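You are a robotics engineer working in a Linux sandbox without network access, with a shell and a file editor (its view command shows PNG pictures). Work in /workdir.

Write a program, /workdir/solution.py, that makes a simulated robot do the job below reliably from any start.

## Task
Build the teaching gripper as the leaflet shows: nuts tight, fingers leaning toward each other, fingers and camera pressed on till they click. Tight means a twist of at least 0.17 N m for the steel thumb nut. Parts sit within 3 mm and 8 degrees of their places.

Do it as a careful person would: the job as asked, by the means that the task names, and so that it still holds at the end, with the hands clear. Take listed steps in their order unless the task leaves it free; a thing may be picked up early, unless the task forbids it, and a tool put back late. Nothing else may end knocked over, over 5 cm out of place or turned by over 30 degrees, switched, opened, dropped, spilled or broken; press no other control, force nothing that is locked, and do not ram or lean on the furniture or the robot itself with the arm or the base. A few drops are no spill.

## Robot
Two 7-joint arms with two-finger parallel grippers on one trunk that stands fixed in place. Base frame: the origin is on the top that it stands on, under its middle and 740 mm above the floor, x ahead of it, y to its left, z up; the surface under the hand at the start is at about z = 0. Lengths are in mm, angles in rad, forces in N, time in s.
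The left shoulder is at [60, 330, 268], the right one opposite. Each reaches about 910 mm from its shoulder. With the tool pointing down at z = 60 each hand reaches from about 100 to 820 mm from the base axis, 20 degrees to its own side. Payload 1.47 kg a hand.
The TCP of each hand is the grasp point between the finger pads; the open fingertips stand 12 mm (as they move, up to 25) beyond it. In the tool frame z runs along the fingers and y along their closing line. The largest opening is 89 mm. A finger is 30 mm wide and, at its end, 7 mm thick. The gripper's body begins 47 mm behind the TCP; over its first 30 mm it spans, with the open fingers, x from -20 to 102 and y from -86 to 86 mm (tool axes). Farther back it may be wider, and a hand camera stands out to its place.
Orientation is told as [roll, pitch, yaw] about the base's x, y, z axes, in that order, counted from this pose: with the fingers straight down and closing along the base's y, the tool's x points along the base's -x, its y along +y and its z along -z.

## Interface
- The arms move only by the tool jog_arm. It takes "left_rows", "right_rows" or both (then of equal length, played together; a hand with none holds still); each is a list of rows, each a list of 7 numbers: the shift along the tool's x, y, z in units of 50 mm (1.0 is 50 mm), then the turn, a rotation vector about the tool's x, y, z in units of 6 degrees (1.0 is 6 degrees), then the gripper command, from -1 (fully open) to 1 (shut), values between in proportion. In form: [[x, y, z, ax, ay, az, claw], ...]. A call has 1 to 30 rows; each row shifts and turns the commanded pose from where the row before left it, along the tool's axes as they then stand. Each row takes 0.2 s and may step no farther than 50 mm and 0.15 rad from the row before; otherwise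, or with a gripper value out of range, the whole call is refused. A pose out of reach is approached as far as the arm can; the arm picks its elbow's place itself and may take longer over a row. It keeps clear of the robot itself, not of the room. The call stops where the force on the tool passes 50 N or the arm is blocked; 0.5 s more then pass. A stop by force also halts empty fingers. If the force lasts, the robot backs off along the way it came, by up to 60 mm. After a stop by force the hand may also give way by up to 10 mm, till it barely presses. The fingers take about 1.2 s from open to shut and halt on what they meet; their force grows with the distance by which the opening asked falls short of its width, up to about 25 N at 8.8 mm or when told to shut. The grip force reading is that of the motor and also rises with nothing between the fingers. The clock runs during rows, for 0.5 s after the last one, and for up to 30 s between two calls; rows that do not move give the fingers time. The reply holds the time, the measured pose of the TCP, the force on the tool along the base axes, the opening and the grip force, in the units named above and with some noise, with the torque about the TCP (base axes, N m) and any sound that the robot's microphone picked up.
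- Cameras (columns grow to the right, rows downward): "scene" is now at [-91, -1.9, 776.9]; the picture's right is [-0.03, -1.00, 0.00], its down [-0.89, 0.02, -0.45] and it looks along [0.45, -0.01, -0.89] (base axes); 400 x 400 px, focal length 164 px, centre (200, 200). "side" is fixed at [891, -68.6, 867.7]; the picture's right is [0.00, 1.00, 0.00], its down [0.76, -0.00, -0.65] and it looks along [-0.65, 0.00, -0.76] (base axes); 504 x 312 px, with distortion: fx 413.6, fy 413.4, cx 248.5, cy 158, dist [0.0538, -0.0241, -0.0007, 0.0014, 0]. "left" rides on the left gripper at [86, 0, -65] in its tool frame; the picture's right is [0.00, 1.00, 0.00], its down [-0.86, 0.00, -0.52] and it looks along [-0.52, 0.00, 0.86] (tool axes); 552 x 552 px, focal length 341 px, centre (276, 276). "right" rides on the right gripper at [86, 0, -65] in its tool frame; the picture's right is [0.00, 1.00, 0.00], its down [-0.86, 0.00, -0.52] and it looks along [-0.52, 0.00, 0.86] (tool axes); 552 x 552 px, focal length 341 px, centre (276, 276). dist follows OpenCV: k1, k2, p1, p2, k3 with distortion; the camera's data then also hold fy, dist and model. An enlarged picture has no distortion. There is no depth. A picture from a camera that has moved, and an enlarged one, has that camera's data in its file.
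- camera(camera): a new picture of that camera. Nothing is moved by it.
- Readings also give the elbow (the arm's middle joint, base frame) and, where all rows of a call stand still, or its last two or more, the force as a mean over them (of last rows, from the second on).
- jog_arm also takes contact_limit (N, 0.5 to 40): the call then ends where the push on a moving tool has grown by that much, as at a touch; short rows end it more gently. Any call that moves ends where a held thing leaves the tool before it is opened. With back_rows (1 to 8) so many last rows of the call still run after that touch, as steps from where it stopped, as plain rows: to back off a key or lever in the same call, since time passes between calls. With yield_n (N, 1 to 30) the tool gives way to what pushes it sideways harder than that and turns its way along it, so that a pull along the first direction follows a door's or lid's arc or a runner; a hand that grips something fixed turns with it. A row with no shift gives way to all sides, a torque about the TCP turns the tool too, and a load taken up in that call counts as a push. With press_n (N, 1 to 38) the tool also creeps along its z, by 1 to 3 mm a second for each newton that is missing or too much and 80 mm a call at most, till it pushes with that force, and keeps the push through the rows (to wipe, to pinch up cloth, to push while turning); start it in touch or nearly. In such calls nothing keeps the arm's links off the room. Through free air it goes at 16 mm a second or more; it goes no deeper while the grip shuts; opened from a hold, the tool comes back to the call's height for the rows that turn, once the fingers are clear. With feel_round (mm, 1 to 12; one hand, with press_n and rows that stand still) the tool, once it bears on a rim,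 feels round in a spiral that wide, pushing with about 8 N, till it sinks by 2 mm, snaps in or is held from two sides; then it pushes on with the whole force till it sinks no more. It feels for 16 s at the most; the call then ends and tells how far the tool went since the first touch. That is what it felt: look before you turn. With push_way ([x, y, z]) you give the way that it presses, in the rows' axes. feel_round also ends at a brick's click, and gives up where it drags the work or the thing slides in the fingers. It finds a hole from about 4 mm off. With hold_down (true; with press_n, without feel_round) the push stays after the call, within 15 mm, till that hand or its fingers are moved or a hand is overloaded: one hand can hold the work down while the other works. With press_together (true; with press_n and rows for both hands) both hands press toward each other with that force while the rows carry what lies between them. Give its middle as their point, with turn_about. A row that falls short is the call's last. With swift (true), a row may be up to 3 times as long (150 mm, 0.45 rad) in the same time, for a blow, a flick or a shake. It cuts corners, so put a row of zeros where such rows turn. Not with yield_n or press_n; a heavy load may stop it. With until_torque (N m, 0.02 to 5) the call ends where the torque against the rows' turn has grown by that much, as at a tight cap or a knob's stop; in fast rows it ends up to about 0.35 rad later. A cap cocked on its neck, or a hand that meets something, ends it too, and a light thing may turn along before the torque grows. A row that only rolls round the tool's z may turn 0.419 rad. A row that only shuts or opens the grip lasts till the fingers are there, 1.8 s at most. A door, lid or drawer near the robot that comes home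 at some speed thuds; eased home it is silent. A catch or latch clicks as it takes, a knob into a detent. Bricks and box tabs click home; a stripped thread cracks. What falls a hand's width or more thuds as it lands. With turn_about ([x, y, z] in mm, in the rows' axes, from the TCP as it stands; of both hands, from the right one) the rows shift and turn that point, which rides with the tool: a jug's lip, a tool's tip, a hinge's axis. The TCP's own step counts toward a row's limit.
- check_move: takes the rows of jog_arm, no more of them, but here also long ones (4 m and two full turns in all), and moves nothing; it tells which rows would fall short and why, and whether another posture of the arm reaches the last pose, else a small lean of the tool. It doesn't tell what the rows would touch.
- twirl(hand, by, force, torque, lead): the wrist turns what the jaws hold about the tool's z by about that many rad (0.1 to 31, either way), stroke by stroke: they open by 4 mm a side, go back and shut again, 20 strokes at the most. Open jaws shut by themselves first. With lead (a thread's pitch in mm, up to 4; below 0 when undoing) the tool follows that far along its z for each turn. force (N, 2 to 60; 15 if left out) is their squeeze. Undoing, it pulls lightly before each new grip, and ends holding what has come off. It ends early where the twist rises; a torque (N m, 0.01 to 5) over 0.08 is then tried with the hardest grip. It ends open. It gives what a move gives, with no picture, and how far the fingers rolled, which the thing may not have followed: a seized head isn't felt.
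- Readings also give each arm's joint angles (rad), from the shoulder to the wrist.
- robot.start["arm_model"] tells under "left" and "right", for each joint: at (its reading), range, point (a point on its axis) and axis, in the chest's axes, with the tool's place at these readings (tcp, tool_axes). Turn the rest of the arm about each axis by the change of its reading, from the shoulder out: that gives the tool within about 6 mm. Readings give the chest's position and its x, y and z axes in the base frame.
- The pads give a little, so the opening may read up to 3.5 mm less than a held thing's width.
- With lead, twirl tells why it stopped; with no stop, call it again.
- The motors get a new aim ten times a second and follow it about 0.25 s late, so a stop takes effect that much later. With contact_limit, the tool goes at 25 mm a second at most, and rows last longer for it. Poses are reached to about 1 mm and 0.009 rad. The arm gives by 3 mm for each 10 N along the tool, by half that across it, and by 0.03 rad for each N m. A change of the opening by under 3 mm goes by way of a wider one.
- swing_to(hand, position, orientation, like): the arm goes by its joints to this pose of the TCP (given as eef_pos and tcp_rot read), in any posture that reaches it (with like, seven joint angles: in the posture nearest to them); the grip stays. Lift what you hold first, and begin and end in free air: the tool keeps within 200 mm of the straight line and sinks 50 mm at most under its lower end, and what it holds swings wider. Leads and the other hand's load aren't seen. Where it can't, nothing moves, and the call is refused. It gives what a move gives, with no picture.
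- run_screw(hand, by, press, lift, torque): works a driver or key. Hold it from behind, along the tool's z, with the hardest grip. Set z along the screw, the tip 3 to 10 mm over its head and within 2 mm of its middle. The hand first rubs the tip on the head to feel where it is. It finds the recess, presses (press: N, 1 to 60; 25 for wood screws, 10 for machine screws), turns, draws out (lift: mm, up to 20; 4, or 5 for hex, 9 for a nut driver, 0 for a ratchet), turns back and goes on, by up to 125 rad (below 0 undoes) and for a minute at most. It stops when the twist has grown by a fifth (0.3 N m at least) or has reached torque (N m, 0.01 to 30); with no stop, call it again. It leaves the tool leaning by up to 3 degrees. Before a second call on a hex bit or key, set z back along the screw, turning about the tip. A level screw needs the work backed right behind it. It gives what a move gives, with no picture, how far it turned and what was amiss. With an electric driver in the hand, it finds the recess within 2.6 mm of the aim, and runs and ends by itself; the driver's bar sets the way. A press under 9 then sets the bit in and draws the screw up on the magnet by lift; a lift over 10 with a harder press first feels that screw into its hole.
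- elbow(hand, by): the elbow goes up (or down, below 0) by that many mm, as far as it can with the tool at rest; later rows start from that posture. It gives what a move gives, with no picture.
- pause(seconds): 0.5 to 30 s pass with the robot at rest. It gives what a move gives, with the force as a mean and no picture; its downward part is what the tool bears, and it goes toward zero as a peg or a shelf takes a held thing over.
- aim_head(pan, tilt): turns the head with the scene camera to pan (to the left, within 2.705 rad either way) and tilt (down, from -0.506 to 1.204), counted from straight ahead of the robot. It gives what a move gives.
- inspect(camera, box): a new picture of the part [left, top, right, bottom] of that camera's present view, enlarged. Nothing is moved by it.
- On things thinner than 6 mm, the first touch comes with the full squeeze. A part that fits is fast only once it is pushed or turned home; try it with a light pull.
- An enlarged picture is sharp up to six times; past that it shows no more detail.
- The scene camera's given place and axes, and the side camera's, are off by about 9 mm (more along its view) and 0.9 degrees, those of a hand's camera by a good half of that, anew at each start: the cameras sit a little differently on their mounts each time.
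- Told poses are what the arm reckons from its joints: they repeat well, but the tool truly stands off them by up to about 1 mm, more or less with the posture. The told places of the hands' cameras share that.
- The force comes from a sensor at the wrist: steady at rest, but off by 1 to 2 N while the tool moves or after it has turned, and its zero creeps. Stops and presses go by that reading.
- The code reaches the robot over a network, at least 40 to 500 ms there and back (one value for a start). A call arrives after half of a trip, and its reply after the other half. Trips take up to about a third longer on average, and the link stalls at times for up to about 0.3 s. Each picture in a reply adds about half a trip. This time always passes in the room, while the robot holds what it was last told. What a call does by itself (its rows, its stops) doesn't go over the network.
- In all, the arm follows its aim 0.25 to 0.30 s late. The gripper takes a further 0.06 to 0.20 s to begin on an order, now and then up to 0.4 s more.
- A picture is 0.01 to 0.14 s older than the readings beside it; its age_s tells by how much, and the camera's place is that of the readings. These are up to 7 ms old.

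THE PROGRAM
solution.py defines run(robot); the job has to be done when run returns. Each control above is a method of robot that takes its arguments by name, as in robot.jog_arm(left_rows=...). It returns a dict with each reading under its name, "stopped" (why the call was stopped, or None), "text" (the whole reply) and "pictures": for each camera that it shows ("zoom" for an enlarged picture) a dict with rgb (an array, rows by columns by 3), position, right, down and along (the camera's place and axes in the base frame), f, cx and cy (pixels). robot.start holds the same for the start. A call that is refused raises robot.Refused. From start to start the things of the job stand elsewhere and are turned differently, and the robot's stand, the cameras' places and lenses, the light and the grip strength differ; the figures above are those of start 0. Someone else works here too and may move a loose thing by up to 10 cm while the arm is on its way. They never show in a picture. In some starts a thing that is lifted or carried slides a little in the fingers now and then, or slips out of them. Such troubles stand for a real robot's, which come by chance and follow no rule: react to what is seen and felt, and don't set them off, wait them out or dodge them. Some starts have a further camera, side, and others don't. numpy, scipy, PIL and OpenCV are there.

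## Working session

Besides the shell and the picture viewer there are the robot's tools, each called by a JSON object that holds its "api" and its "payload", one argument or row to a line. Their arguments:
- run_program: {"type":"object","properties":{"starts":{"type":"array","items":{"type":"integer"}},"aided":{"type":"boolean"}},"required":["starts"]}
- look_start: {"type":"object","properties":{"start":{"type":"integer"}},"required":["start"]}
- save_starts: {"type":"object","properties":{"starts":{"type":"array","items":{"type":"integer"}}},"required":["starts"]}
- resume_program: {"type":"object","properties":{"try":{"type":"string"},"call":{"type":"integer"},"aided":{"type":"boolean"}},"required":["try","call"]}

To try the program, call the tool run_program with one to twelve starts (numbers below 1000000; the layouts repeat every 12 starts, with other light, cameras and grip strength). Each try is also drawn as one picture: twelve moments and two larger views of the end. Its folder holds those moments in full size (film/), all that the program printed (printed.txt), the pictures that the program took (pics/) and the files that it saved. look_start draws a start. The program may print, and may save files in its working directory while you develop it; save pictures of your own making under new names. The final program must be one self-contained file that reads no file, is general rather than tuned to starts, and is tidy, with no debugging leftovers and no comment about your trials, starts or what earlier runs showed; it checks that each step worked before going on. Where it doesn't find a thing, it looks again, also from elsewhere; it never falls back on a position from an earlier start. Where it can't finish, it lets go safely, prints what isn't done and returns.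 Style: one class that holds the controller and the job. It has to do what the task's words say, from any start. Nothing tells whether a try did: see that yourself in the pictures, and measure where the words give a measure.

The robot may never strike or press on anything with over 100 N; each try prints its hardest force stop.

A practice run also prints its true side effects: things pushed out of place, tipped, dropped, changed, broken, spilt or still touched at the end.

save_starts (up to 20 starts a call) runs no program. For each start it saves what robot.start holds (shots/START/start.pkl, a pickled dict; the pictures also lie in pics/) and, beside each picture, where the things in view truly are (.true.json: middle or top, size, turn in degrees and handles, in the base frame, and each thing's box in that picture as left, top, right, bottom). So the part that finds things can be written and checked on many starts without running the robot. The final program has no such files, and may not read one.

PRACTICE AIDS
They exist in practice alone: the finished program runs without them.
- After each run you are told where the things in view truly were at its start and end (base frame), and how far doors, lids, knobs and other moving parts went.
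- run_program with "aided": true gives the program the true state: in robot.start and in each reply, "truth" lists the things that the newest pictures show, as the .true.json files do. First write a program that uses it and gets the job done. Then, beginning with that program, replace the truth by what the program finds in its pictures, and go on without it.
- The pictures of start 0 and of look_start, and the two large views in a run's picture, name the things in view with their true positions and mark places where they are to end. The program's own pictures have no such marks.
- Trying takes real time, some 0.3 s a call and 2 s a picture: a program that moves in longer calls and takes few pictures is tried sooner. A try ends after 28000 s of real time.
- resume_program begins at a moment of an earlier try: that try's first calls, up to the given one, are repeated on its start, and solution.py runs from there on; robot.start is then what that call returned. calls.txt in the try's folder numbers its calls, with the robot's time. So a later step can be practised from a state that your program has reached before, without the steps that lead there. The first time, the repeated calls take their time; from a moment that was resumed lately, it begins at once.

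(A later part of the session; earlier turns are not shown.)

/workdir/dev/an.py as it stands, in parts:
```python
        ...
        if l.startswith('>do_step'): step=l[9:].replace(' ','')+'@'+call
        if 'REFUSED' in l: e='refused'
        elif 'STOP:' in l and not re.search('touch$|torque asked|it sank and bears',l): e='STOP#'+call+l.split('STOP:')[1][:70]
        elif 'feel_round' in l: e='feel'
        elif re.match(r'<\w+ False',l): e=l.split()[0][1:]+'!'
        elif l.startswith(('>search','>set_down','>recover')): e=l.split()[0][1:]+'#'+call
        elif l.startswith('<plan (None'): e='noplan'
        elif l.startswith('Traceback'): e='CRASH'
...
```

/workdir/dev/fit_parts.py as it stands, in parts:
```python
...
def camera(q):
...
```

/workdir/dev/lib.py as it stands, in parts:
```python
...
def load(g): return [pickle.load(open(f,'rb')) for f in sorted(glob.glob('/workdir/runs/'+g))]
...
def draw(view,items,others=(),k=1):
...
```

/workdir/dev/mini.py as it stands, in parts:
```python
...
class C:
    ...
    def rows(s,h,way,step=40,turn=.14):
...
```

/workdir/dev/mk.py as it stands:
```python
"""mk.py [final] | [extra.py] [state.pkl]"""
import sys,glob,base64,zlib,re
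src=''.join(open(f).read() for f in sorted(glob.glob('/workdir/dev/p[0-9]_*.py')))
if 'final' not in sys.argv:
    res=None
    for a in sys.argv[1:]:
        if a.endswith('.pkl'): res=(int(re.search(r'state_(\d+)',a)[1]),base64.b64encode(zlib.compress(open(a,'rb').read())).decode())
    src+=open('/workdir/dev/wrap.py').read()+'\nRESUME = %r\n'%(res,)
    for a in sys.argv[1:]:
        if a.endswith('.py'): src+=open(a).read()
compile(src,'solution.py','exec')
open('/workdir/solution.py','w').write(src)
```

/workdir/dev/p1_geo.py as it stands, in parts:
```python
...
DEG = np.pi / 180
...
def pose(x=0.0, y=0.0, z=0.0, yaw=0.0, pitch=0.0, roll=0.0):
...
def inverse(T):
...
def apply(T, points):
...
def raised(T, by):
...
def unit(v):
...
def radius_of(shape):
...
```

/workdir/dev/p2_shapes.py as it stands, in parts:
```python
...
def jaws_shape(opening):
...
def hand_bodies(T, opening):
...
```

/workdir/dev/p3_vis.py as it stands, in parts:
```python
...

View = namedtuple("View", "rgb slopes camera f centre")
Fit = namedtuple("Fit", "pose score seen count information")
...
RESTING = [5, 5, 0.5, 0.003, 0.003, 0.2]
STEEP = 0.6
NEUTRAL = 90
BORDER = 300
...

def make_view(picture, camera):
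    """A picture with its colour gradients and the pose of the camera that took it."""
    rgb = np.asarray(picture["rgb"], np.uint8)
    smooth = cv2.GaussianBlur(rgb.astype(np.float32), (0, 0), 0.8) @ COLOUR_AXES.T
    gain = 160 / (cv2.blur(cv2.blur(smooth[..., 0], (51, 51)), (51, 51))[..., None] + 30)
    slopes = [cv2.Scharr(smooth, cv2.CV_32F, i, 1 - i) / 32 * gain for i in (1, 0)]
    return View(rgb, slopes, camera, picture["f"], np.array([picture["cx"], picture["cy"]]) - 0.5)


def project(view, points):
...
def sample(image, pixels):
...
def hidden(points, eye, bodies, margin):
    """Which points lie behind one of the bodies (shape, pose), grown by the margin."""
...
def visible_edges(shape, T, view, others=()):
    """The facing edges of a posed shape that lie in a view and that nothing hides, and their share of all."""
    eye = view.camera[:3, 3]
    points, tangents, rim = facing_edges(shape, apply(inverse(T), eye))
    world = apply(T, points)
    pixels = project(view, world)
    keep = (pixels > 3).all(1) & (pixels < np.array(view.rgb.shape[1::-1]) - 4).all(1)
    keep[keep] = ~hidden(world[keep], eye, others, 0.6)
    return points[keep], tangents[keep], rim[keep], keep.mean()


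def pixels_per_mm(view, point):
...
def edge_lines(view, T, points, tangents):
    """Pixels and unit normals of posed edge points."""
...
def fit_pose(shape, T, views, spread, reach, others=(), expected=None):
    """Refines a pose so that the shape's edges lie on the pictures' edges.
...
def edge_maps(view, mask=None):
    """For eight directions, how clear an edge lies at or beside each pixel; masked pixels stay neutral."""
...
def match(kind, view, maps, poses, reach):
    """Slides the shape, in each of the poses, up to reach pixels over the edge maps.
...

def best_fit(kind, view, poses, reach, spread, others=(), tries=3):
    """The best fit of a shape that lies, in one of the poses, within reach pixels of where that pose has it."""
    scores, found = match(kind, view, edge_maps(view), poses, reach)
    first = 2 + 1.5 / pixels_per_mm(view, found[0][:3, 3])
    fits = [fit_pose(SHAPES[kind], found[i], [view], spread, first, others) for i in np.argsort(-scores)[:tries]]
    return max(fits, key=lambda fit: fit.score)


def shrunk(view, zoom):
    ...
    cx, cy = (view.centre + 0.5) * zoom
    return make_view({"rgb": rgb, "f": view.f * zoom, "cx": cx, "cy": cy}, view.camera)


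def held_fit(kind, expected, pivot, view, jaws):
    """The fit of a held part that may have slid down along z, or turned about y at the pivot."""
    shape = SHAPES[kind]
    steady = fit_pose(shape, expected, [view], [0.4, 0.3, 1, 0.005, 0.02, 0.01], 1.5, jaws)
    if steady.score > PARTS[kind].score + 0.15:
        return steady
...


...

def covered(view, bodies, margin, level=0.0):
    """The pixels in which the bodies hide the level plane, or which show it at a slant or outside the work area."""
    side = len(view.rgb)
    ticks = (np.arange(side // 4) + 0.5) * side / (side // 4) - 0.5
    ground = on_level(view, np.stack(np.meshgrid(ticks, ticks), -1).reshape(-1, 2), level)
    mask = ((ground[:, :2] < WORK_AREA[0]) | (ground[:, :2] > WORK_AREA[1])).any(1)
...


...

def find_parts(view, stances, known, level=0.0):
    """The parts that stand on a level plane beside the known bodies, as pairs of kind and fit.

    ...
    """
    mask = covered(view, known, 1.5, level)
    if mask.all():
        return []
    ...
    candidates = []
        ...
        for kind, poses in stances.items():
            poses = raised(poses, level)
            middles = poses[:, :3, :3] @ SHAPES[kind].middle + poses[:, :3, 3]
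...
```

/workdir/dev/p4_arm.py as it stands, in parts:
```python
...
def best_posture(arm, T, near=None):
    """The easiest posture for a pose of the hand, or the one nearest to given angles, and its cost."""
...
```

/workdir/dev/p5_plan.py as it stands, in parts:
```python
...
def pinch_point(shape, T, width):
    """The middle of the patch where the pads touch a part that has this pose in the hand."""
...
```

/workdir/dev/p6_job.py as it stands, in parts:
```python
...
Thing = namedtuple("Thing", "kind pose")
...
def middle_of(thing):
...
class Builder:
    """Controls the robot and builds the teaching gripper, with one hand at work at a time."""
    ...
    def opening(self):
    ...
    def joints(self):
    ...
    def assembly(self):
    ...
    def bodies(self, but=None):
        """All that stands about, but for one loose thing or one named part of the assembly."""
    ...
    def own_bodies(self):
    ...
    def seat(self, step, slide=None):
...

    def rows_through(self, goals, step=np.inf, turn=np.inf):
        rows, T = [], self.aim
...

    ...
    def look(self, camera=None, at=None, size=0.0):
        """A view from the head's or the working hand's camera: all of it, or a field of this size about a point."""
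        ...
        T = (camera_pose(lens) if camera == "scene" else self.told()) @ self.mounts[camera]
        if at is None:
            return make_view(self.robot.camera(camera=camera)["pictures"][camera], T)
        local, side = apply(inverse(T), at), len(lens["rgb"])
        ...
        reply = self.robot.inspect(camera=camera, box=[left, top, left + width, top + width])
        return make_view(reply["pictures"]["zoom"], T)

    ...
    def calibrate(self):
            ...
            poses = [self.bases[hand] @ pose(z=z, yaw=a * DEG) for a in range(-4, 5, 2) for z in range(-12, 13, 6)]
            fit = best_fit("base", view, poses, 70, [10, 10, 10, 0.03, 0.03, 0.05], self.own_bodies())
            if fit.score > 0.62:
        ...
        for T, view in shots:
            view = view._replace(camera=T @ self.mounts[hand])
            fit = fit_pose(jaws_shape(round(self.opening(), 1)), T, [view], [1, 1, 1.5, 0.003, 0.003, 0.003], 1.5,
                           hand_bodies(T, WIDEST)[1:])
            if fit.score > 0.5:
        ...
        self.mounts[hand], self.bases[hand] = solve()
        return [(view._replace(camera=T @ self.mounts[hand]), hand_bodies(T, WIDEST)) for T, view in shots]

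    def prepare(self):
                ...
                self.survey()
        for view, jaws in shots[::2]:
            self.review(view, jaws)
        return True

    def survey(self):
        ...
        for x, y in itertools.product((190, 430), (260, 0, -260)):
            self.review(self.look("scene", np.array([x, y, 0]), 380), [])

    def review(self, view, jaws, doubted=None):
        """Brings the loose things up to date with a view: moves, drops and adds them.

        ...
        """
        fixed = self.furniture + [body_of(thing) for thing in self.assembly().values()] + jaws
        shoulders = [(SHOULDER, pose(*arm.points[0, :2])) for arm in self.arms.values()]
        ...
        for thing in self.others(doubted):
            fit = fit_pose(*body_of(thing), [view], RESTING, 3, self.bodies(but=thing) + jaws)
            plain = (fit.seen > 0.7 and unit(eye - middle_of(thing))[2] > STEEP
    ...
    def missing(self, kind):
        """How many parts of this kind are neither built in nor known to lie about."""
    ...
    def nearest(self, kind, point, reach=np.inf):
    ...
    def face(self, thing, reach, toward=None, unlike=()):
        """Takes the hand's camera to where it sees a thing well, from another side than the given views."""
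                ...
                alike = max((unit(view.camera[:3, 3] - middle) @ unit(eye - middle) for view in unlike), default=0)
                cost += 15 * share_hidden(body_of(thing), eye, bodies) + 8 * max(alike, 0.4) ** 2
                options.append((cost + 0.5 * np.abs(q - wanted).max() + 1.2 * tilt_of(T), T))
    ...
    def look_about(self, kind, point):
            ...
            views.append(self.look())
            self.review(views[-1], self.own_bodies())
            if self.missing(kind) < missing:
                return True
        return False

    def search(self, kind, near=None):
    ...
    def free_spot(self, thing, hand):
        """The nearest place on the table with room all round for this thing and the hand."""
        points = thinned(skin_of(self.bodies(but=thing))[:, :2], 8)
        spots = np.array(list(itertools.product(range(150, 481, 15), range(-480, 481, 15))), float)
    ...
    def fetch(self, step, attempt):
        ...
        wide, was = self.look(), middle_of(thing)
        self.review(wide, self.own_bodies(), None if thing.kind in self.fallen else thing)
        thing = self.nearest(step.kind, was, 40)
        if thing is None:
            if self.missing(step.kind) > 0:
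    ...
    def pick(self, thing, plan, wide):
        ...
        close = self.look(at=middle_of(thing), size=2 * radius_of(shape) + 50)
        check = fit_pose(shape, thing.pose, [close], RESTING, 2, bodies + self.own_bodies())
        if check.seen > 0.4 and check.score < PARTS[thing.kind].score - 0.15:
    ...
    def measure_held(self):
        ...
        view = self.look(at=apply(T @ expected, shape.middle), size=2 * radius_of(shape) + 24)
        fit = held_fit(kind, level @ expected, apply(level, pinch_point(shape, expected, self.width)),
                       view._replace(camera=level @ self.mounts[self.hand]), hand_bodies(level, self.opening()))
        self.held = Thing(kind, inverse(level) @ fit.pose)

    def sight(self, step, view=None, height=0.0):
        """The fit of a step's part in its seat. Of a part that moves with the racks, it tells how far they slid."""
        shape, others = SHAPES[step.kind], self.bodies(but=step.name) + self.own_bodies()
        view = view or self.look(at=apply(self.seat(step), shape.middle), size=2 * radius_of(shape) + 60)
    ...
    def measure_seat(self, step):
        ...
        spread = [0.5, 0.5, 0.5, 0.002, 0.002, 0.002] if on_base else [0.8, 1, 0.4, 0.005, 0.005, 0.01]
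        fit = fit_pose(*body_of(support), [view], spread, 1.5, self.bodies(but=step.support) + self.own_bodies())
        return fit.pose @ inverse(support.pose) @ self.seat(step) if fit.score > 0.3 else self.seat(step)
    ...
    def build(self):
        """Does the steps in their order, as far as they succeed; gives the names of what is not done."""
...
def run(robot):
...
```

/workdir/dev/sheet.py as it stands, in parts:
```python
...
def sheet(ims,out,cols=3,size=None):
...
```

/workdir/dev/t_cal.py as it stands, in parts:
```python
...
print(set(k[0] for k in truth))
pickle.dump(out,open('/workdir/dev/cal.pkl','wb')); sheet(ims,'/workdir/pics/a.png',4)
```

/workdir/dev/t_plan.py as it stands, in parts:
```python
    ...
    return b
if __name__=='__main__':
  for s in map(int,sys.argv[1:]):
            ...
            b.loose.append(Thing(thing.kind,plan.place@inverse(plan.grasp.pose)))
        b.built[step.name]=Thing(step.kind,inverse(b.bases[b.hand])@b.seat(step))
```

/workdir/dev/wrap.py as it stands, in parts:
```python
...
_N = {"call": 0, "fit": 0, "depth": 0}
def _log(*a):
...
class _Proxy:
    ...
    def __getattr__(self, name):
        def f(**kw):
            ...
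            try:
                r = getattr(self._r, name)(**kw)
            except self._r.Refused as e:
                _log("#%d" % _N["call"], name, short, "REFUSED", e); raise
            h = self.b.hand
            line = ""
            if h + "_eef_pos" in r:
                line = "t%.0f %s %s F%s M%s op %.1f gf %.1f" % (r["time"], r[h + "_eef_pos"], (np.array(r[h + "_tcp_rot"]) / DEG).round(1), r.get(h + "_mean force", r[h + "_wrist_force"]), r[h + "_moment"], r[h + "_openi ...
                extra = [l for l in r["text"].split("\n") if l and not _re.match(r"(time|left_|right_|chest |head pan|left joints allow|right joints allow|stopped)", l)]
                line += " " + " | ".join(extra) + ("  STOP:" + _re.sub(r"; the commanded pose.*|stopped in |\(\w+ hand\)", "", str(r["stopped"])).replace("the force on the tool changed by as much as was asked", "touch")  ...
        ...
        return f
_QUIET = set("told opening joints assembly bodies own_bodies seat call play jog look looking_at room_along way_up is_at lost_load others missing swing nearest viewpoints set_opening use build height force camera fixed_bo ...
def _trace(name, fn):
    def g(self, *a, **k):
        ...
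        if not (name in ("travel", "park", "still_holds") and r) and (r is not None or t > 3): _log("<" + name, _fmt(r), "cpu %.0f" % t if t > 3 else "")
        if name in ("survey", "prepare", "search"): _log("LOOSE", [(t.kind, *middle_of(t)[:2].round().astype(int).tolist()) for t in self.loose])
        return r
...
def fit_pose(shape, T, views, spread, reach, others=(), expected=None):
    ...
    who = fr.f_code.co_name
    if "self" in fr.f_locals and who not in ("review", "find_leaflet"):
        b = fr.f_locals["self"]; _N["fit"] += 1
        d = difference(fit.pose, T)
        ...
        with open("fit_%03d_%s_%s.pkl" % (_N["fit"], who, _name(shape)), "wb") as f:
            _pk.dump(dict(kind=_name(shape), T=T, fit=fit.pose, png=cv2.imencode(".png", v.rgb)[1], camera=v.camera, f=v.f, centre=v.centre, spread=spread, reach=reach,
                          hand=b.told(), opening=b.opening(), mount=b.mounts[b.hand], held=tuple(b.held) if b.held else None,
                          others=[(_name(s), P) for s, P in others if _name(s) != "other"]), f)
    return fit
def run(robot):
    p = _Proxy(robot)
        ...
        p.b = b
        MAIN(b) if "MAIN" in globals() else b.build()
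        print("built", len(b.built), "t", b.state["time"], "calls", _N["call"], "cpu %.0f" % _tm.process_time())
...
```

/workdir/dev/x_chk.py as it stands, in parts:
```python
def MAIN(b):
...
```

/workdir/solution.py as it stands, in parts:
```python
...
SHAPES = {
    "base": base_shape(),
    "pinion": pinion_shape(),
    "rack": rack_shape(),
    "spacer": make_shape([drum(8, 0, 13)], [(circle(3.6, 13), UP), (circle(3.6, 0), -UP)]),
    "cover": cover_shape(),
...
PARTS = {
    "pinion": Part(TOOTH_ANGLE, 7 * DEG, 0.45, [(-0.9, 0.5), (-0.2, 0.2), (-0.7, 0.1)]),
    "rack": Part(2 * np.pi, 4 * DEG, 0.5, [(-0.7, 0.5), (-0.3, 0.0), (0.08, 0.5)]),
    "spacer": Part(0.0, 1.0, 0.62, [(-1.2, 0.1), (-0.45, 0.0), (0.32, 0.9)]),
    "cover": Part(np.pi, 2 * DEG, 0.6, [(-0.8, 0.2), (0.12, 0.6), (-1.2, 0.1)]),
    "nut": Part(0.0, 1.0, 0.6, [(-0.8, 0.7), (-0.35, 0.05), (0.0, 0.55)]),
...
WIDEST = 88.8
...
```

```bash
cd /workdir/dev; cat > ed.py <<'E'
class F:
    def __init__(s,f): s.f=f; s.s=open('/workdir/dev/'+f).read()
    def __enter__(s): return s
    def __exit__(s,t,*a):
        if t is None: open('/workdir/dev/'+s.f,'w').write(s.s)
    def sub(s,a,b,all=False):
        assert a in s.s,a
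        assert all or s.s.count(a)==1,('ambiguous',a)
        s.s=s.s.replace(a,b)
    def between(s,a,b,new):
        i=s.s.index(a); j=s.s.index(b,i+1) if b else len(s.s); s.s=s.s[:i]+new+s.s[j:]
E
python - <<'E'
from ed import F
with F('p3_vis.py') as f:
    f.sub('View = namedtuple("View", "rgb slopes camera f centre")','View = namedtuple("View", "rgb slopes camera f centre hand")')
    f.sub('''def make_view(picture, camera):
    """A picture with its colour gradients and the pose of the camera that took it."""''','''def make_view(picture, camera, hand=()):
    """A picture with its colour gradients, the pose of the camera and the bodies of the hand that carries it."""''')
    f.sub('picture["cy"]]) - 0.5)','picture["cy"]]) - 0.5, hand)')
    f.sub('keep[keep] = ~hidden(world[keep], eye, others, 0.6)','keep[keep] = ~hidden(world[keep], eye, [*others, *view.hand], 0.6)')
    f.sub('"cy": cy}, view.camera)','"cy": cy}, view.camera, view.hand)')
    f.sub('def held_fit(kind, expected, pivot, view, jaws)','def held_fit(kind, expected, pivot, view)')
    f.sub('0.01], 1.5, jaws)','0.01], 1.5)',True)
    f.sub('def best_fit(kind, view, poses, reach, spread, others=(), tries=3)','def best_fit(kind, view, poses, reach, spread)')
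    f.sub('spread, first, others) for i in np.argsort(-scores)[:tries]]','spread, first) for i in np.argsort(-scores)[:3]]')
    f.sub('    mask = covered(view, known, 1.5, level)\n','    known = [*known, *view.hand]\n    mask = covered(view, known, 1.5)\n')
    f.sub('def covered(view, bodies, margin, level=0.0)','def covered(view, bodies, margin)')
    f.sub('hide the level plane, or','hide the table, or')
    f.sub('.reshape(-1, 2), level)','.reshape(-1, 2), 0.0)')
    f.sub('def find_parts(view, stances, known, level=0.0)','def find_parts(view, stances, known)')
    f.sub('stand on a level plane beside','stand on the table beside')
    f.sub('poses = raised(poses, level)','poses = poses.copy()')
    f.s+='''def unexplained(view, bodies):
    """The view's edge maps without the edges of the known bodies."""
    maps = edge_maps(view)
    marks = np.zeros_like(maps)
    for body in [*bodies, *view.hand]:
        points, tangents, _, _ = visible_edges(*body, view, [other for other in bodies if other is not body])
        pixels, normals = edge_lines(view, body[1], points, tangents)
        u, v = np.rint(pixels).astype(int).T + BORDER
        for beside in (-1, 0, 1):
            marks[np.rint(np.arctan2(normals[:, 1], normals[:, 0]) * 8 / np.pi + beside).astype(int) % 8, v, u] = 1
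    marks = np.array([cv2.dilate(layer, np.ones((5, 5))) for layer in marks])
    return np.where(marks, np.minimum(maps, NEUTRAL), maps)


@functools.lru_cache(maxsize=None)
def tumbles(kind):
    """Poses of a part that is turned every way about its middle at the origin."""
    part, centred = PARTS[kind], pose(*-SHAPES[kind].middle)
    heights = np.linspace(1, 0.55 if kind == "cover" else -1, 150 if kind == "cover" else 450)
    turns = [pose(yaw=a) @ centred for a in np.arange(0, part.symmetry + 1e-3, (4 if kind == "cover" else 10) * DEG)]
    return np.vstack([pose(yaw=2.4 * i, pitch=np.arccos(z)) @ turns for i, z in enumerate(heights)])


def find_tumbled(kind, views, bodies, around):
    """The best fit of a part that lies any way up, on or against the known bodies, near a point; or None."""
    shape, radius = SHAPES[kind], radius_of(SHAPES[kind])
    scale = np.clip(20 / radius, 0.4, 1.2)
    smalls = [shrunk(view, scale / pixels_per_mm(view, around)) for view in views]
    maps = [unexplained(small, bodies) for small in smalls]
    cells = np.mgrid[-160:161:5, -160:161:5, 5:100:5].reshape(3, -1).T + [*around[:2], 0]
    votes = np.ones(len(cells))
    for small, layers in zip(smalls, maps):
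        density = cv2.GaussianBlur(np.float32(layers.max(0) > 170), (0, 0), 0.5 * radius * scale)
        votes *= sample(density, project(small, cells).reshape(65, -1, 2) + BORDER).ravel() + 0.02
    fits = []
    for _ in range(8):
        cell = cells[votes.argmax()]
        votes[np.linalg.norm((cells - cell) * [1, 1, 0.4], axis=1) < 0.8 * radius + 8] = 0
        scores, poses = match(kind, smalls[0], maps[0], pose(*cell) @ tumbles(kind), (0.6 * radius + 6) * scale)
        for T in poses[np.argsort(-scores)[:6]]:
            ray = unit(apply(T, shape.middle) - views[0].camera[:3, 3])
            scores, slid = match(kind, smalls[1], maps[1], [pose(*depth * ray) @ T for depth in range(-45, 46, 3)], 2)
            fits.append(fit_pose(shape, slid[scores.argmax()], views, TUMBLED, 1.5 + 1.5 / scale, bodies))
    fits = [fit for fit in fits if fit.score > PARTS[kind].score - 0.05 and fit.seen > 0.4]
    return max(fits, key=evidence, default=None)


def any_way_up(kind, T, views, bodies):
    """The best fit among a pose and its quarter turns about the part's own axes."""
    shape, fits = SHAPES[kind], []
    for turn in Rotation.create_group("O").as_matrix():
        about = pose(*shape.skin.mean(0) - turn @ shape.skin.mean(0))
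        about[:3, :3] = turn
        fits.append(fit_pose(shape, T @ about, views, TUMBLED, 3, bodies))
    return max(fits, key=evidence)


'''
    f.sub('STEEP = 0.6','TUMBLED = [5, 5, 5, 0.2, 0.2, 0.2]\nSTEEP = 0.6')
with F('p6_job.py') as f:
    f.sub('''        if at is None:
            return make_view(self.robot.camera(camera=camera)["pictures"][camera], T)''','''        hand = [] if camera == "scene" else self.own_bodies()
        if at is None:
            return make_view(self.robot.camera(camera=camera)["pictures"][camera], T, hand)''')
    f.sub('["zoom"], T)','["zoom"], T, hand)')
    f.sub('0.03, 0.03, 0.05], self.own_bodies())','0.03, 0.03, 0.05])')
    f.sub('''            view = view._replace(camera=T @ self.mounts[hand])
            fit = fit_pose(jaws_shape(round(self.opening(), 1)), T, [view], [1, 1, 1.5, 0.003, 0.003, 0.003], 1.5,
                           hand_bodies(T, WIDEST)[1:])''','''            view = view._replace(camera=T @ self.mounts[hand], hand=view.hand[1:])
            fit = fit_pose(jaws_shape(round(self.opening(), 1)), T, [view], [1, 1, 1.5, 0.003, 0.003, 0.003], 1.5)''')
    f.sub('[(view._replace(camera=T @ self.mounts[hand]), hand_bodies(T, WIDEST)) for T, view in shots]','[view._replace(camera=T @ self.mounts[hand]) for T, view in shots]')
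    f.sub('''        for view, jaws in shots[::2]:
            self.review(view, jaws)''','''        for view in shots[::2]:
            self.review(view)''')
    f.sub('380), [])','380))')
    f.sub('def review(self, view, jaws, doubted=None)','def review(self, view, doubted=None)')
    f.sub('self.assembly().values()] + jaws','self.assembly().values()]')
    f.sub('self.bodies(but=thing) + jaws)','self.bodies(but=thing))')
    f.sub('''            self.review(views[-1], self.own_bodies())
            if self.missing(kind) < missing:
                return True
        return False
''','''            self.review(views[-1])
            if self.missing(kind) < missing:
                return True
        fit = len(views) == 2 and kind in self.fallen and find_tumbled(kind, views, self.bodies(), point)
        if fit:
            self.loose.append(Thing(kind, fit.pose))
        return bool(fit)

    def examine(self, thing):
        """Measures from three sides how a fallen thing lies; gives it anew, or None if it is not there."""
        views = []
        while len(views) < 3 and (not views or self.face(thing, 170 + radius_of(SHAPES[thing.kind]), unlike=views)):
            views.append(self.look(at=middle_of(thing), size=2 * radius_of(SHAPES[thing.kind]) + 40))
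        self.loose = self.others(thing)
        fit = any_way_up(*thing, views, self.bodies())
        if fit.score < PARTS[thing.kind].score - 0.08:
            return None
        self.loose.append(Thing(thing.kind, fit.pose))
        return self.loose[-1]
''')
    f.sub('''        self.review(wide, self.own_bodies(), None if thing.kind in self.fallen else thing)
        thing = self.nearest(step.kind, was, 40)
''','''        self.review(wide, thing)
        found = self.nearest(step.kind, was, 40)
        thing = self.examine(found or thing) if step.kind in self.fallen else found
''')
    f.sub(', bodies + self.own_bodies())',', bodies)',True)
    f.sub('self.bodies(but=step.name) + self.own_bodies()','self.bodies(but=step.name)')
    f.sub('self.bodies(but=step.support) + self.own_bodies()','self.bodies(but=step.support)')
    f.sub('''        fit = held_fit(kind, level @ expected, apply(level, pinch_point(shape, expected, self.width)),
                       view._replace(camera=level @ self.mounts[self.hand]), hand_bodies(level, self.opening()))
''','''        view = view._replace(camera=level @ self.mounts[self.hand], hand=hand_bodies(level, self.opening()))
        fit = held_fit(kind, level @ expected, apply(level, pinch_point(shape, expected, self.width)), view)
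''')
with F('wrap.py') as f:
    f.sub('''            try:
                r = getattr''','''            if name == "jog_arm" and "HOOK" in globals(): kw = HOOK(self.b, kw)
            try:
                r = getattr''')
    f.sub('''            h = self.b.hand
''','''            h = self.b.hand
            if name == "check_move":
                if h + " hand would fall short" in r: _log("#%d" % _N["call"], "SHORT of", short, r["text"][:260])
                return r
''')
    f.sub('''        if name in ("survey"''','''        if name == "travel" and r:
            q = best_posture(self.arms[self.hand], self.aim)[0]
            if q is None or np.abs(q - self.joints())[3:].max() > 0.5: _log("POSTURE", self.joints(), q)
        if name in ("survey"''')
    f.sub('use build height','use rows_through reaches route urgency fits_at free_spot height')
    f.sub('''if "self" in fr.f_locals and who not in ("review", "find_leaflet"):
        b = fr.f_locals["self"]; _N["fit"] += 1''','''if "self" in fr.f_locals and who not in ("review", "find_leaflet", "sight"): _save(who, shape, T, views, others, fit)
    return fit
def _pack(v): return dict(png=cv2.imencode(".png", v.rgb)[1], camera=v.camera, f=v.f, centre=v.centre, at=v.hand[0][1] if v.hand else None)
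def _wrapfit(name, unpack):
    fn = globals()[name]
    def g(*a):
        t = _tm.process_time(); fit = fn(*a)
        kind, T, views, others = unpack(*a)
        _save(name, SHAPES[kind], T, views, others, fit or Fit(T, 0, 0, 0, 0))
        if _tm.process_time() - t > 5: _log("cpu", round(_tm.process_time() - t))
        return fit
    globals()[name] = g
_wrapfit("held_fit", lambda k, T, p, v: (k, T, [v], []))
_wrapfit("any_way_up", lambda *a: a)
_wrapfit("find_tumbled", lambda k, v, b, p: (k, pose(*p), v, b))
_sight = Builder.sight
def _sighted(self, step, view=None, height=0.0):
    view = view or self.look(at=apply(self.seat(step), SHAPES[step.kind].middle), size=2 * radius_of(SHAPES[step.kind]) + 60)
    T = raised(self.seat(step, 0), height); fit = _sight(self, step, view, height)
    _save("sight", SHAPES[step.kind], T, [view], self.bodies(but=step.name), fit or Fit(T, 0, 0, 0, 0))
    return fit
Builder.sight = _sighted
def _save(who, shape, T, views, others, fit):
        b = _N["b"]; _N["fit"] += 1''')
    f.sub('''png=cv2.imencode(".png", v.rgb)[1], camera=v.camera, f=v.f, centre=v.centre, spread=spread, reach=reach,''','views=list(map(_pack, views)),')
    f.sub('''"other"]), f)
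    return fit
''','''"other"]), f)
''')
    f.sub('p.b = b\n','p.b = _N["b"] = b\n')
    f.sub('MAIN(b) if "MAIN" in globals() else b.build()','print("undone:", MAIN(b) if "MAIN" in globals() else b.build())')
    f.sub('rows_through','sight rows_through')
E
cat > fv.py <<'E'
"""fv.py run n1 n2 ... : overlay of logged fits (RAW=1: no overlay, G=gamma)"""
from lib import *
def getfit(run,n):
    d=pickle.load(open(glob.glob(f'/workdir/runs/{run}/fit_{int(n):03d}_*')[0],'rb'))
    d['all']=[(SHAPES[k],P) for k,P in d['others']]
    def hand(p):
        if p['at'] is None: return []
        return hand_bodies(p['at'],d['opening'])+([(SHAPES[d['held'][0]],p['at']@d['held'][1])] if d['held'] and d['others'] else [])
    return d,[make_view(dict(rgb=cv2.imdecode(p['png'],1),f=p['f'],cx=p['centre'][0]+.5,cy=p['centre'][1]+.5),p['camera'],hand(p)) for p in d['views']]
def gam(v): return v._replace(rgb=np.uint8(255*(v.rgb/255)**float(os.environ.get('G',1))))
if __name__=='__main__':
    ims=[]; run=None
    for a in sys.argv[1:]:
        if '_' in a: run=a; continue
        d,vs=getfit(run,a)
        for v in vs[:int(os.environ.get('V',9))]:
            im=draw(gam(v),[] if 'RAW' in os.environ else [(SHAPES[d['kind']],d['fit'])],d['all'])
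            cv2.putText(im,f'{run.split("start")[1]}:{a} {d["kind"]}',(5,25),0,.9,(255,255,0),2); ims.append(im)
    sheet(ims,'/workdir/pics/a.png',min(int(os.environ.get('C',4)),len(ims)),int(os.environ.get('S',340)))
E
cat > x_drop.py <<'E'

_D = {"rng": None, "left": None, "done": set()}
def HOOK(b, kw):
    """dev only: opens the jaws once for each kind of part while it is carried"""
    key = b.hand + "_rows"; rows = kw[key]
    if _D["rng"] is None: _D["rng"] = np.random.default_rng(int(abs(b.mounts["left"][0, 3]) * 1e6) % 99991)
    if not b.held or b.held.kind in _D["done"] or b.held.kind not in KINDS or len(kw) > 1:
        if not b.held: _D["left"] = None
        return kw
    if _D["left"] is None: _D["left"] = _D["rng"].uniform(40, 420)
    for i, row in enumerate(rows):
        _D["left"] -= 50 * np.linalg.norm(row[:3])
        if _D["left"] < 0:
            _D["done"].add(b.held.kind); _log("INJECT", b.held.kind)
            wide = 1 - 2 * min(b.width + 5, WIDEST) / WIDEST
            b.robot._r.jog_arm(**{key: rows[:i + 1] + [r[:6] + [wide] for r in (rows[i + 1:i + 4] or [[0.] * 6])][:29 - i]}); _N["call"] += 1
            b.robot._r.jog_arm(**{key: [[0.] * 6 + [wide]] * 2}); _N["call"] += 1
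            _D["stop"] = True
            return {key: [[0.] * 6 + [1.]] * 2}
    return kw
_call = Builder.call
def _call2(self, control, **a):
    r = _call(self, control, **a)
    if _D.pop("stop", None): r = dict(r, stopped="the held thing left the tool")
    return r
Builder.call = _call2
KINDS = set(PARTS)
E
python - <<'E'
from ed import F
with F('t_plan.py') as f:
    f.sub("b.built[step.name]=Thing(step.kind,inverse(b.bases[b.hand])@b.seat(step))","b.built[step.name]=step")
E
time python t_plan.py 7 3; python mk.py
```

```text
layout 7 17
  spacer 2  [ 334. -241.] True right cost 3.3 grasp 1.0 16 26 [  28.    0.    0. -146.] [  0.   0. -90.] 5.2s
  spacer 3  [ 283. -149.] True left cost 3.5 grasp 1.0 16 26 [ 28.   0.   0. 111.] [-0. -0. 90.] 7.6s
  nut 1     [ 141. -192.] True left cost 3.6 grasp 0.5 24.4 34.4 [  31.    0.  -15. -127.] [ -0. -15. 150.] 6.1s
  nut 3     [ 193. -280.] True right cost 3.9 grasp 0.7 24.4 34.4 [  30.    0.  -30. -159.] [   0.  -30. -135.] 5.5s
  nut 4     [ 149. -348.] True left cost 5.7 grasp 0.9 24.4 34.4 [  32.    0.  -30. -165.] [ -0. -30. 150.] 5.0s
  camera    [384. 107.] True left cost 5.2 grasp 1.7 24 34 [  30.    0.    0. -174.] [-0. -0. 90.] 11.0s
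layout 3 17
  pinion    [354. 125.] True left cost 4.1 grasp 0.5 39.2 49.2 [ 26.   0.   0. -93.] [ -0.   0. 154.] 7.5s
  spacer 2  [ 176. -126.] True left cost 3.7 grasp 1.0 16 26 [ 28.   0.   0. 105.] [  0.   0. -90.] 6.5s
  spacer 3  [157. -48.] True left cost 3.2 grasp 1.0 16 26 [28.  0.  0. 93.] [-0. -0. 90.] 5.2s
  nut 1     [ 181. -293.] True right cost 4.1 grasp 0.9 24.4 34.4 [  32.    0.  -30. -168.] [   0.  -30. -150.] 6.0s
  nut 2     [ 237. -267.] True left cost 3.7 grasp 0.5 24.4 34.4 [ 31.   0. -15. 178.] [ -0. -15. 150.] 5.8s
  nut 3     [ 277. -326.] True right cost 2.9 grasp 0.5 24.4 34.4 [  31.    0.  -15. -178.] [   0.  -15. -150.] 5.1s
real	1m58.692s
user	1m58.222s
sys	0m0.184s
```

{"api": "run_program", "payload": {
  "starts": [19,15,13,17,21],
  "aided": true
}}

```text
start 19: the program ran to its end; ended at 780 s after 329 calls; force stops 0; side effects: none; picture: runs/012_start19/film.png
truly, at the start (base frame, mm): brass pinion middle [241.0, 160.0, 6.0], turned -89.0 degrees; toothed rack middle [157.0, 198.0, 20.0], turned -82.0 degrees; toothed rack middle [340.0, 264.0, 20.0], turned -103.0 degrees; spacer middle [130.0, -119.0, 7.0], turned -86.0 degrees; spacer middle [334.0, -241.0, 7.0], turned -101.0 degrees; spacer middle [283.0, -149.0, 7.0], turned -84.0 degrees; spacer middle [195.0, -148.0, 7.0], turned -98.0 degrees; slotted cover middle [413.0, -252.0, 19.0], turned -93.0 degrees; rubber tip middle [225.0, -56.0, 12.0], turned -93.0 degrees; rubber tip middle [261.0, 11.0, 12.0], turned -94.0 degrees; steel thumb nut middle [141.0, -192.0, 8.0], turned -82.0 degrees; steel thumb nut middle [149.0, -348.0, 8.0], turned -75.0 degrees; steel thumb nut middle [270.0, -282.0, 8.0], turned -105.0 degrees; steel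 thumb nut middle [193.0, -280.0, 8.0], turned -54.0 degrees; gripper finger middle [465.0, 61.0, 34.0], turned -111.0 degrees; gripper finger middle [450.0, 198.0, 34.0], turned -79.0 degrees
truly, at the end (base frame, mm): brass pinion middle [330.0, 0.0, 51.0], turned 165.0 degrees; toothed rack middle [317.0, -14.0, 65.0], turned -90.0 degrees; toothed rack middle [343.0, 12.0, 65.0], turned 90.0 degrees; spacer middle [302.0, -93.0, 52.0], turned 101.0 degrees; spacer middle [357.0, -93.0, 52.0], turned -147.0 degrees; spacer middle [357.0, 92.0, 52.0], turned 177.0 degrees; spacer middle [303.0, 93.0, 52.0], turned -81.0 degrees; slotted cover middle [413.0, -252.0, 19.0], turned -93.0 degrees; rubber tip middle [225.0, -56.0, 12.0], turned -93.0 degrees; rubber tip middle [261.0, 11.0, 12.0], turned -94.0 degrees; steel thumb nut middle [141.0, -192.0, 8.0], turned -82.0 degrees; steel thumb nut middle [149.0, -348.0, 8.0], turned -75.0 degrees; steel thumb nut middle [270.0, -282.0, 8.0], turned -105.0 degrees; steel thumb nut middle [193.0, -280.0, 8.0], turned -54.0 degrees; gripper finger middle [465.0, 61.0, 34.0], turned -111.0 degrees; gripper finger middle [450.0, 198.0, 34.0], turned -79.0 degrees
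undone: ['cover', 'nut 1', 'nut 2', 'nut 3', 'nut 4', 'finger 1', 'finger 2', 'tip 1', 'tip 2', 'camera']
built 7 t 779.7 calls 329 cpu 228

start 15: the program ran to its end; ended at 2120 s after 648 calls; force stops 0; side effects: none; picture: runs/012_start15/film.png
truly, at the start (base frame, mm): brass pinion middle [354.0, 125.0, 6.0], turned -106.0 degrees; toothed rack middle [222.0, 185.0, 20.0], turned -64.0 degrees; toothed rack middle [365.0, 263.0, 20.0], turned -86.0 degrees; spacer middle [316.0, -244.0, 7.0], turned -57.0 degrees; spacer middle [176.0, -126.0, 7.0], turned -105.0 degrees; spacer middle [157.0, -48.0, 7.0], turned -117.0 degrees; spacer middle [308.0, -168.0, 7.0], turned -63.0 degrees; slotted cover middle [453.0, -287.0, 19.0], turned -76.0 degrees; rubber tip middle [265.0, 54.0, 12.0], turned -77.0 degrees; rubber tip middle [247.0, 95.0, 12.0], turned -125.0 degrees; steel thumb nut middle [181.0, -293.0, 8.0], turned -63.0 degrees; steel thumb nut middle [237.0, -267.0, 8.0], turned -62.0 degrees; steel thumb nut middle [277.0, -326.0, 8.0], turned -88.0 degrees; steel thumb nut middle [258.0, -384.0, 8.0], turned -79.0 degrees; gripper finger middle [497.0, 181.0, 34.0], turned -90.0 degrees; gripper finger middle [498.0, 283.0, 34.0], turned -103.0 degrees
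truly, at the end (base frame, mm): brass pinion middle [330.0, 0.0, 51.0], turned 141.0 degrees; toothed rack middle [317.0, -14.0, 65.0], turned -90.0 degrees; toothed rack middle [343.0, 14.0, 65.0], turned 90.0 degrees; spacer middle [357.0, -93.0, 51.0], turned -39.0 degrees; spacer middle [357.0, 93.0, 51.0], turned -113.0 degrees; spacer middle [303.0, -93.0, 51.0], turned 52.0 degrees; spacer middle [303.0, 93.0, 51.0], turned 32.0 degrees; slotted cover middle [331.0, -1.0, 60.0], turned 90.0 degrees; rubber tip middle [329.0, 37.0, 133.0], turned 90.0 degrees; rubber tip middle [330.0, -37.0, 133.0], turned 90.0 degrees; steel thumb nut middle [357.0, -93.0, 71.0], turned -75.0 degrees; steel thumb nut middle [357.0, 93.0, 71.0], turned -63.0 degrees; steel thumb nut middle [303.0, -93.0, 71.0], turned -119.0 degrees; steel thumb nut middle [303.0, 93.0, 71.0], turned -55.0 degrees; gripper finger middle [330.0, 46.0, 105.0], turned 90.0 degrees; gripper finger middle [330.0, -46.0, 105.0], turned -90.0 degrees
undone: []
built 17 t 2120.0 calls 648 cpu 260

start 13: the program ran to its end; ended at 2144 s after 659 calls; force stops 0; side effects: none; picture: runs/012_start13/film.png
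truly, at the start (base frame, mm): brass pinion middle [279.0, 158.0, 6.0], turned -103.0 degrees; toothed rack middle [206.0, 316.0, 20.0], turned -83.0 degrees; toothed rack middle [275.0, 247.0, 20.0], turned -89.0 degrees; spacer middle [100.0, -42.0, 7.0], turned -95.0 degrees; spacer middle [219.0, -187.0, 7.0], turned -77.0 degrees; spacer middle [174.0, -150.0, 7.0], turned -122.0 degrees; spacer middle [294.0, -217.0, 7.0], turned -109.0 degrees; slotted cover middle [421.0, -212.0, 19.0], turned -83.0 degrees; rubber tip middle [186.0, -77.0, 12.0], turned -74.0 degrees; rubber tip middle [241.0, -61.0, 12.0], turned -66.0 degrees; steel thumb nut middle [333.0, -174.0, 8.0], turned -126.0 degrees; steel thumb nut middle [180.0, -257.0, 8.0], turned -58.0 degrees; steel thumb nut middle [275.0, -284.0, 8.0], turned -76.0 degrees; steel thumb nut middle [195.0, -359.0, 8.0], turned -105.0 degrees; gripper finger middle [459.0, 124.0, 34.0], turned -96.0 degrees; gripper finger middle [389.0, 289.0, 34.0], turned -108.0 degrees
truly, at the end (base frame, mm): brass pinion middle [330.0, 0.0, 51.0], turned -12.0 degrees; toothed rack middle [343.0, 14.0, 65.0], turned 90.0 degrees; toothed rack middle [317.0, -13.0, 65.0], turned -90.0 degrees; spacer middle [303.0, -93.0, 51.0], turned 113.0 degrees; spacer middle [357.0, 92.0, 51.0], turned -88.0 degrees; spacer middle [304.0, 93.0, 51.0], turned -94.0 degrees; spacer middle [357.0, -93.0, 51.0], turned -88.0 degrees; slotted cover middle [330.0, 0.0, 60.0], turned 90.0 degrees; rubber tip middle [331.0, -36.0, 133.0], turned 90.0 degrees; rubber tip middle [330.0, 37.0, 133.0], turned 90.0 degrees; steel thumb nut middle [357.0, -93.0, 71.0], turned -135.0 degrees; steel thumb nut middle [303.0, -93.0, 71.0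], turned 132.0 degrees; steel thumb nut middle [357.0, 93.0, 71.0], turned -36.0 degrees; steel thumb nut middle [303.0, 93.0, 71.0], turned -77.0 degrees; gripper finger middle [330.0, 46.0, 105.0], turned 90.0 degrees; gripper finger middle [330.0, -45.0, 105.0], turned -90.0 degrees
undone: []
built 17 t 2143.8 calls 659 cpu 249

start 17: the program ran to its end; ended at 860 s after 361 calls; force stops 0; side effects: none; picture: runs/012_start17/film.png
truly, at the start (base frame, mm): brass pinion middle [238.0, 195.0, 6.0], turned -123.0 degrees; toothed rack middle [143.0, 227.0, 20.0], turned -113.0 degrees; toothed rack middle [256.0, 290.0, 20.0], turned -123.0 degrees; spacer middle [237.0, -149.0, 7.0], turned -117.0 degrees; spacer middle [322.0, -229.0, 7.0], turned -81.0 degrees; spacer middle [276.0, -165.0, 7.0], turned -73.0 degrees; spacer middle [258.0, -231.0, 7.0], turned -61.0 degrees; slotted cover middle [407.0, -276.0, 19.0], turned -98.0 degrees; rubber tip middle [164.0, 24.0, 12.0], turned -66.0 degrees; rubber tip middle [215.0, 6.0, 12.0], turned -113.0 degrees; steel thumb nut middle [157.0, -240.0, 8.0], turned -84.0 degrees; steel thumb nut middle [194.0, -374.0, 8.0], turned -108.0 degrees; steel thumb nut middle [265.0, -278.0, 8.0], turned -72.0 degrees; steel thumb nut middle [294.0, -381.0, 8.0], turned -64.0 degrees; gripper finger middle [351.0, 258.0, 34.0], turned -62.0 degrees; gripper finger middle [494.0, 220.0, 34.0], turned -114.0 degrees
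truly, at the end (base frame, mm): brass pinion middle [330.0, 0.0, 51.0], turned 163.0 degrees; toothed rack middle [316.0, -21.0, 65.0], turned -90.0 degrees; toothed rack middle [341.0, 14.0, 68.0], turned 89.0 degrees; spacer middle [357.0, 93.0, 52.0], turned -125.0 degrees; spacer middle [303.0, 94.0, 52.0], turned 144.0 degrees; spacer middle [303.0, -93.0, 52.0], turned 20.0 degrees; spacer middle [357.0, -93.0, 52.0], turned -48.0 degrees; slotted cover middle [407.0, -276.0, 19.0], turned -98.0 degrees; rubber tip middle [164.0, 24.0, 12.0], turned -66.0 degrees; rubber tip middle [215.0, 6.0, 12.0], turned -113.0 degrees; steel thumb nut middle [157.0, -240.0, 8.0], turned -84.0 degrees; steel thumb nut middle [194.0, -374.0, 8.0], turned -108.0 degrees; steel thumb nut middle [265.0, -278.0, 8.0], turned -72.0 degrees; steel thumb nut middle [294.0, -381.0, 8.0], turned -64.0 degrees; gripper finger middle [351.0, 258.0, 34.0], turned -62.0 degrees; gripper finger middle [494.0, 220.0, 34.0], turned -114.0 degrees
undone: ['cover', 'nut 1', 'nut 2', 'nut 3', 'nut 4', 'finger 1', 'finger 2', 'tip 1', 'tip 2', 'camera']
built 7 t 860.2 calls 361 cpu 243

start 21: the program ran to its end; ended at 2425 s after 683 calls; force stops 0; side effects: none; picture: runs/012_start21/film.png
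truly, at the start (base frame, mm): brass pinion middle [160.0, 59.0, 6.0], turned -84.0 degrees; toothed rack middle [151.0, 246.0, 20.0], turned -82.0 degrees; toothed rack middle [340.0, 260.0, 20.0], turned -115.0 degrees; spacer middle [117.0, -92.0, 7.0], turned -126.0 degrees; spacer middle [185.0, -147.0, 7.0], turned -92.0 degrees; spacer middle [163.0, -43.0, 7.0], turned -101.0 degrees; spacer middle [386.0, -174.0, 7.0], turned -129.0 degrees; slotted cover middle [525.0, -286.0, 19.0], turned -85.0 degrees; rubber tip middle [262.0, 34.0, 12.0], turned -121.0 degrees; rubber tip middle [227.0, 105.0, 12.0], turned -132.0 degrees; steel thumb nut middle [204.0, -296.0, 8.0], turned -95.0 degrees; steel thumb nut middle [191.0, -343.0, 8.0], turned -107.0 degrees; steel thumb nut middle [398.0, -273.0, 8.0], turned -73.0 degrees; steel thumb nut middle [402.0, -355.0, 8.0], turned -126.0 degrees; gripper finger middle [387.0, 174.0, 34.0], turned -47.0 degrees; gripper finger middle [425.0, 265.0, 34.0], turned -106.0 degrees
truly, at the end (base frame, mm): brass pinion middle [330.0, 0.0, 51.0], turned 165.0 degrees; toothed rack middle [343.0, 12.0, 65.0], turned 90.0 degrees; toothed rack middle [317.0, -14.0, 65.0], turned -90.0 degrees; spacer middle [303.0, -93.0, 51.0], turned 66.0 degrees; spacer middle [357.0, -94.0, 51.0], turned -53.0 degrees; spacer middle [303.0, 93.0, 51.0], turned -46.0 degrees; spacer middle [357.0, 92.0, 51.0], turned 116.0 degrees; slotted cover middle [330.0, -1.0, 60.0], turned 90.0 degrees; rubber tip middle [331.0, 36.0, 133.0], turned 90.0 degrees; rubber tip middle [330.0, -36.0, 133.0], turned 90.0 degrees; steel thumb nut middle [303.0, 93.0, 71.0], turned -105.0 degrees; steel thumb nut middle [357.0, 93.0, 71.0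], turned -80.0 degrees; steel thumb nut middle [357.0, -93.0, 71.0], turned -99.0 degrees; steel thumb nut middle [303.0, -93.0, 71.0], turned -98.0 degrees; gripper finger middle [330.0, -46.0, 105.0], turned -90.0 degrees; gripper finger middle [330.0, 45.0, 105.0], turned 90.0 degrees
undone: []
built 17 t 2424.8 calls 683 cpu 322
```

```bash
cd /workdir/dev; python - <<'E'
from ed import F
with F('an.py') as f:
    f.sub("if 'REFUSED' in l: e='refused'","if 'REFUSED' in l: e='refused'\n        elif 'SHORT of' in l: e='short'\n        elif l.startswith('POSTURE'): e='posture'\n        elif l.startswith('INJECT'): e='INJECT#'+call\n        elif 'swing_to' in l: e='swing'\n        elif 'out of reach' in l: e='outofreach#'+call")
E
python an.py '012*'; grep -h "SHORT" ../runs/012*/log.txt | sed -E 's/.*fall short: //; s/rows? [0-9, to]+//g; s/short by [0-9.]+ mm and [0-9.]+ rad//' | sort | uniq -c | sort -rn | head; grep -h POSTURE ../runs/012*/log.txt | sed 's/^ *//' | head -12
```

```text
== 012_start13 feel: spacer1 spacer2 spacer4
   cover@222 feel x6; insert! x3; set_down#275; place!; FIT53:any_way_up sc0.17 seen0.69 mv3.0
   nut1@329 posture x3
   nut3@405 search#412; search#418; search#424; search#430
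== 012_start15 feel: rack1 nut1 nut2
   pinion@42 search#42
   spacer3@182 posture x3; feel
   spacer4@210 posture; feel
   cover@238 FIT46:measure_seat sc0.00 seen0.00 mv0.0; feel x6; insert! x3; set_down#285; place!
   nut3@400 travel! x3; posture x3; pick!
   finger2@527 posture x2; FIT95:held_fit sc0.87 seen0.57 mv3.1
== 012_start17 feel: spacer2 spacer3
   rack1@71 short x5; swing x2; travel!
   rack2@108 feel; FIT23:sight sc0.00 seen0.00 mv0.0; FIT24:sight sc0.45 seen0.86 mv10.3
   spacer1@139 pick!; search#160; feel
   cover@275 search#278; search#284; search#290; search#296; search#302; search#308; search#314; search#320; search#326; search#332; search#338; search#344; search#350; search#356; do_step!
== 012_start19 feel: rack2 spacer2 spacer4
   rack1@68 short x3; swing; travel!
   cover@240 search#246; search#252; search#258; search#264; search#270; search#276; search#282; search#288; search#294; search#300; search#306; search#312; search#318; search#324; do_step!
== 012_start21 feel: spacer1 nut4
    posture
   pinion@41 FIT7:pick sc0.04 seen1.00 mv0.5; pick!
   rack2@111 short x14; refused x3; travel! x6; swing x2; pick! x3; STOP#163row 8 : the held thing left the tool; search#166; still_holds!
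   spacer4@294 noplan x3
   cover@324 feel x6; insert! x2; FIT53:held_fit sc0.66 seen0.85 mv3.9; FIT55:held_fit sc0.73 seen0.72 mv4.3
   nut3@450 search#453; FIT69:pick sc0.60 seen1.00 mv3.6; feel
      7 (: the arm would meet the other arm; ; another posture of the arm reaches the last pose)
      3 (: the arm would meet the other arm; ; no clear posture reaches the last pose from here; it does with the tool turned by [0.471, -0.209, -0.07] rad about the base axes)
      3 (: the arm would meet the other arm; ; no clear posture reaches the last pose from here; it does with the tool turned by [0.262, 0.035, -0.035] rad about the base axes)
      3 (: the arm would meet the other arm; ; no clear posture reaches the last pose from here; it does with the tool turned by [-0.209, 0.471, 0.052] rad about the base axes)
      2 (: the arm would meet the other arm; ; no clear posture reaches the last pose from here; it does with the tool turned by [0.07, 0.524, 0.052] rad about the base axes)
      2 (: joint 2, 4 at its end (1 is at the shoulder); ; another posture of the arm reaches the last pose)
      1 (: the arm would meet the other arm; ; no clear posture reaches the last pose from here; it does with the tool turned by [0.0, 0.524, 0.052] rad about the base axes)
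      1 (: the arm would meet the other arm; ; no clear posture reaches the last pose from here; it does with the tool turned by [0.0, 0.524, 0.052] rad about the ba
POSTURE [-0.45 -0.57  1.01  2.71  0.64  0.87 -0.24] [ 0.38 -0.33  0.14  2.75  0.07  0.72  0.2 ]
POSTURE [-0.55 -0.52  1.15  2.73  0.71  0.78 -0.02] [ 0.37 -0.25  0.15  2.78  0.07  0.61  0.45]
POSTURE [-0.58 -0.44  1.25  2.49  0.54  0.87  0.  ] [ 0.52 -0.15  0.16  2.52  0.02  0.76  0.4 ]
POSTURE [ 0.14  0.42  1.23  2.21 -0.53  0.86  0.46] [ 1.17  0.15  0.15  2.24 -0.03  0.76  0.1 ]
POSTURE [ 0.21  0.48  1.15  2.22 -0.61  0.81  0.43] [ 1.06  0.21  0.26  2.25 -0.08  0.69  0.05]
POSTURE [-1.11  0.65  1.82  2.48 -0.78  1.   -0.33] [ 0.45 -0.16  0.21  2.53  0.04  0.76 -0.95]
POSTURE [-2.81  1.11  2.28  2.1  -0.8   1.86 -1.3 ] [-0.91 -0.47 -0.26  2.18 -0.12  1.42 -2.  ]
POSTURE [ 0.45  0.76  1.09  1.69 -0.79  1.09  0.75] [ 1.16  0.45  0.16  1.74 -0.12  0.88  0.35]
POSTURE [ 0.28  1.15  1.28  1.61 -0.96  1.09 -0.78] [ 0.96  0.62  0.26  1.67  0.14  0.8  -1.4 ]
POSTURE [-2.82  1.09  2.27  2.09 -0.78  1.84 -1.32] [-0.9  -0.46 -0.27  2.17 -0.12  1.42 -2.  ]
POSTURE [-0.98  0.95  1.53  2.14 -1.05  1.23 -0.52] [ 0.14  0.15  0.2   2.23 -0.05  0.77 -1.2 ]
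POSTURE [-0.99  0.94  1.54  2.15 -1.03  1.23 -0.54] [ 0.37  0.14 -0.03  2.23  0.01  0.77 -1.25]
```

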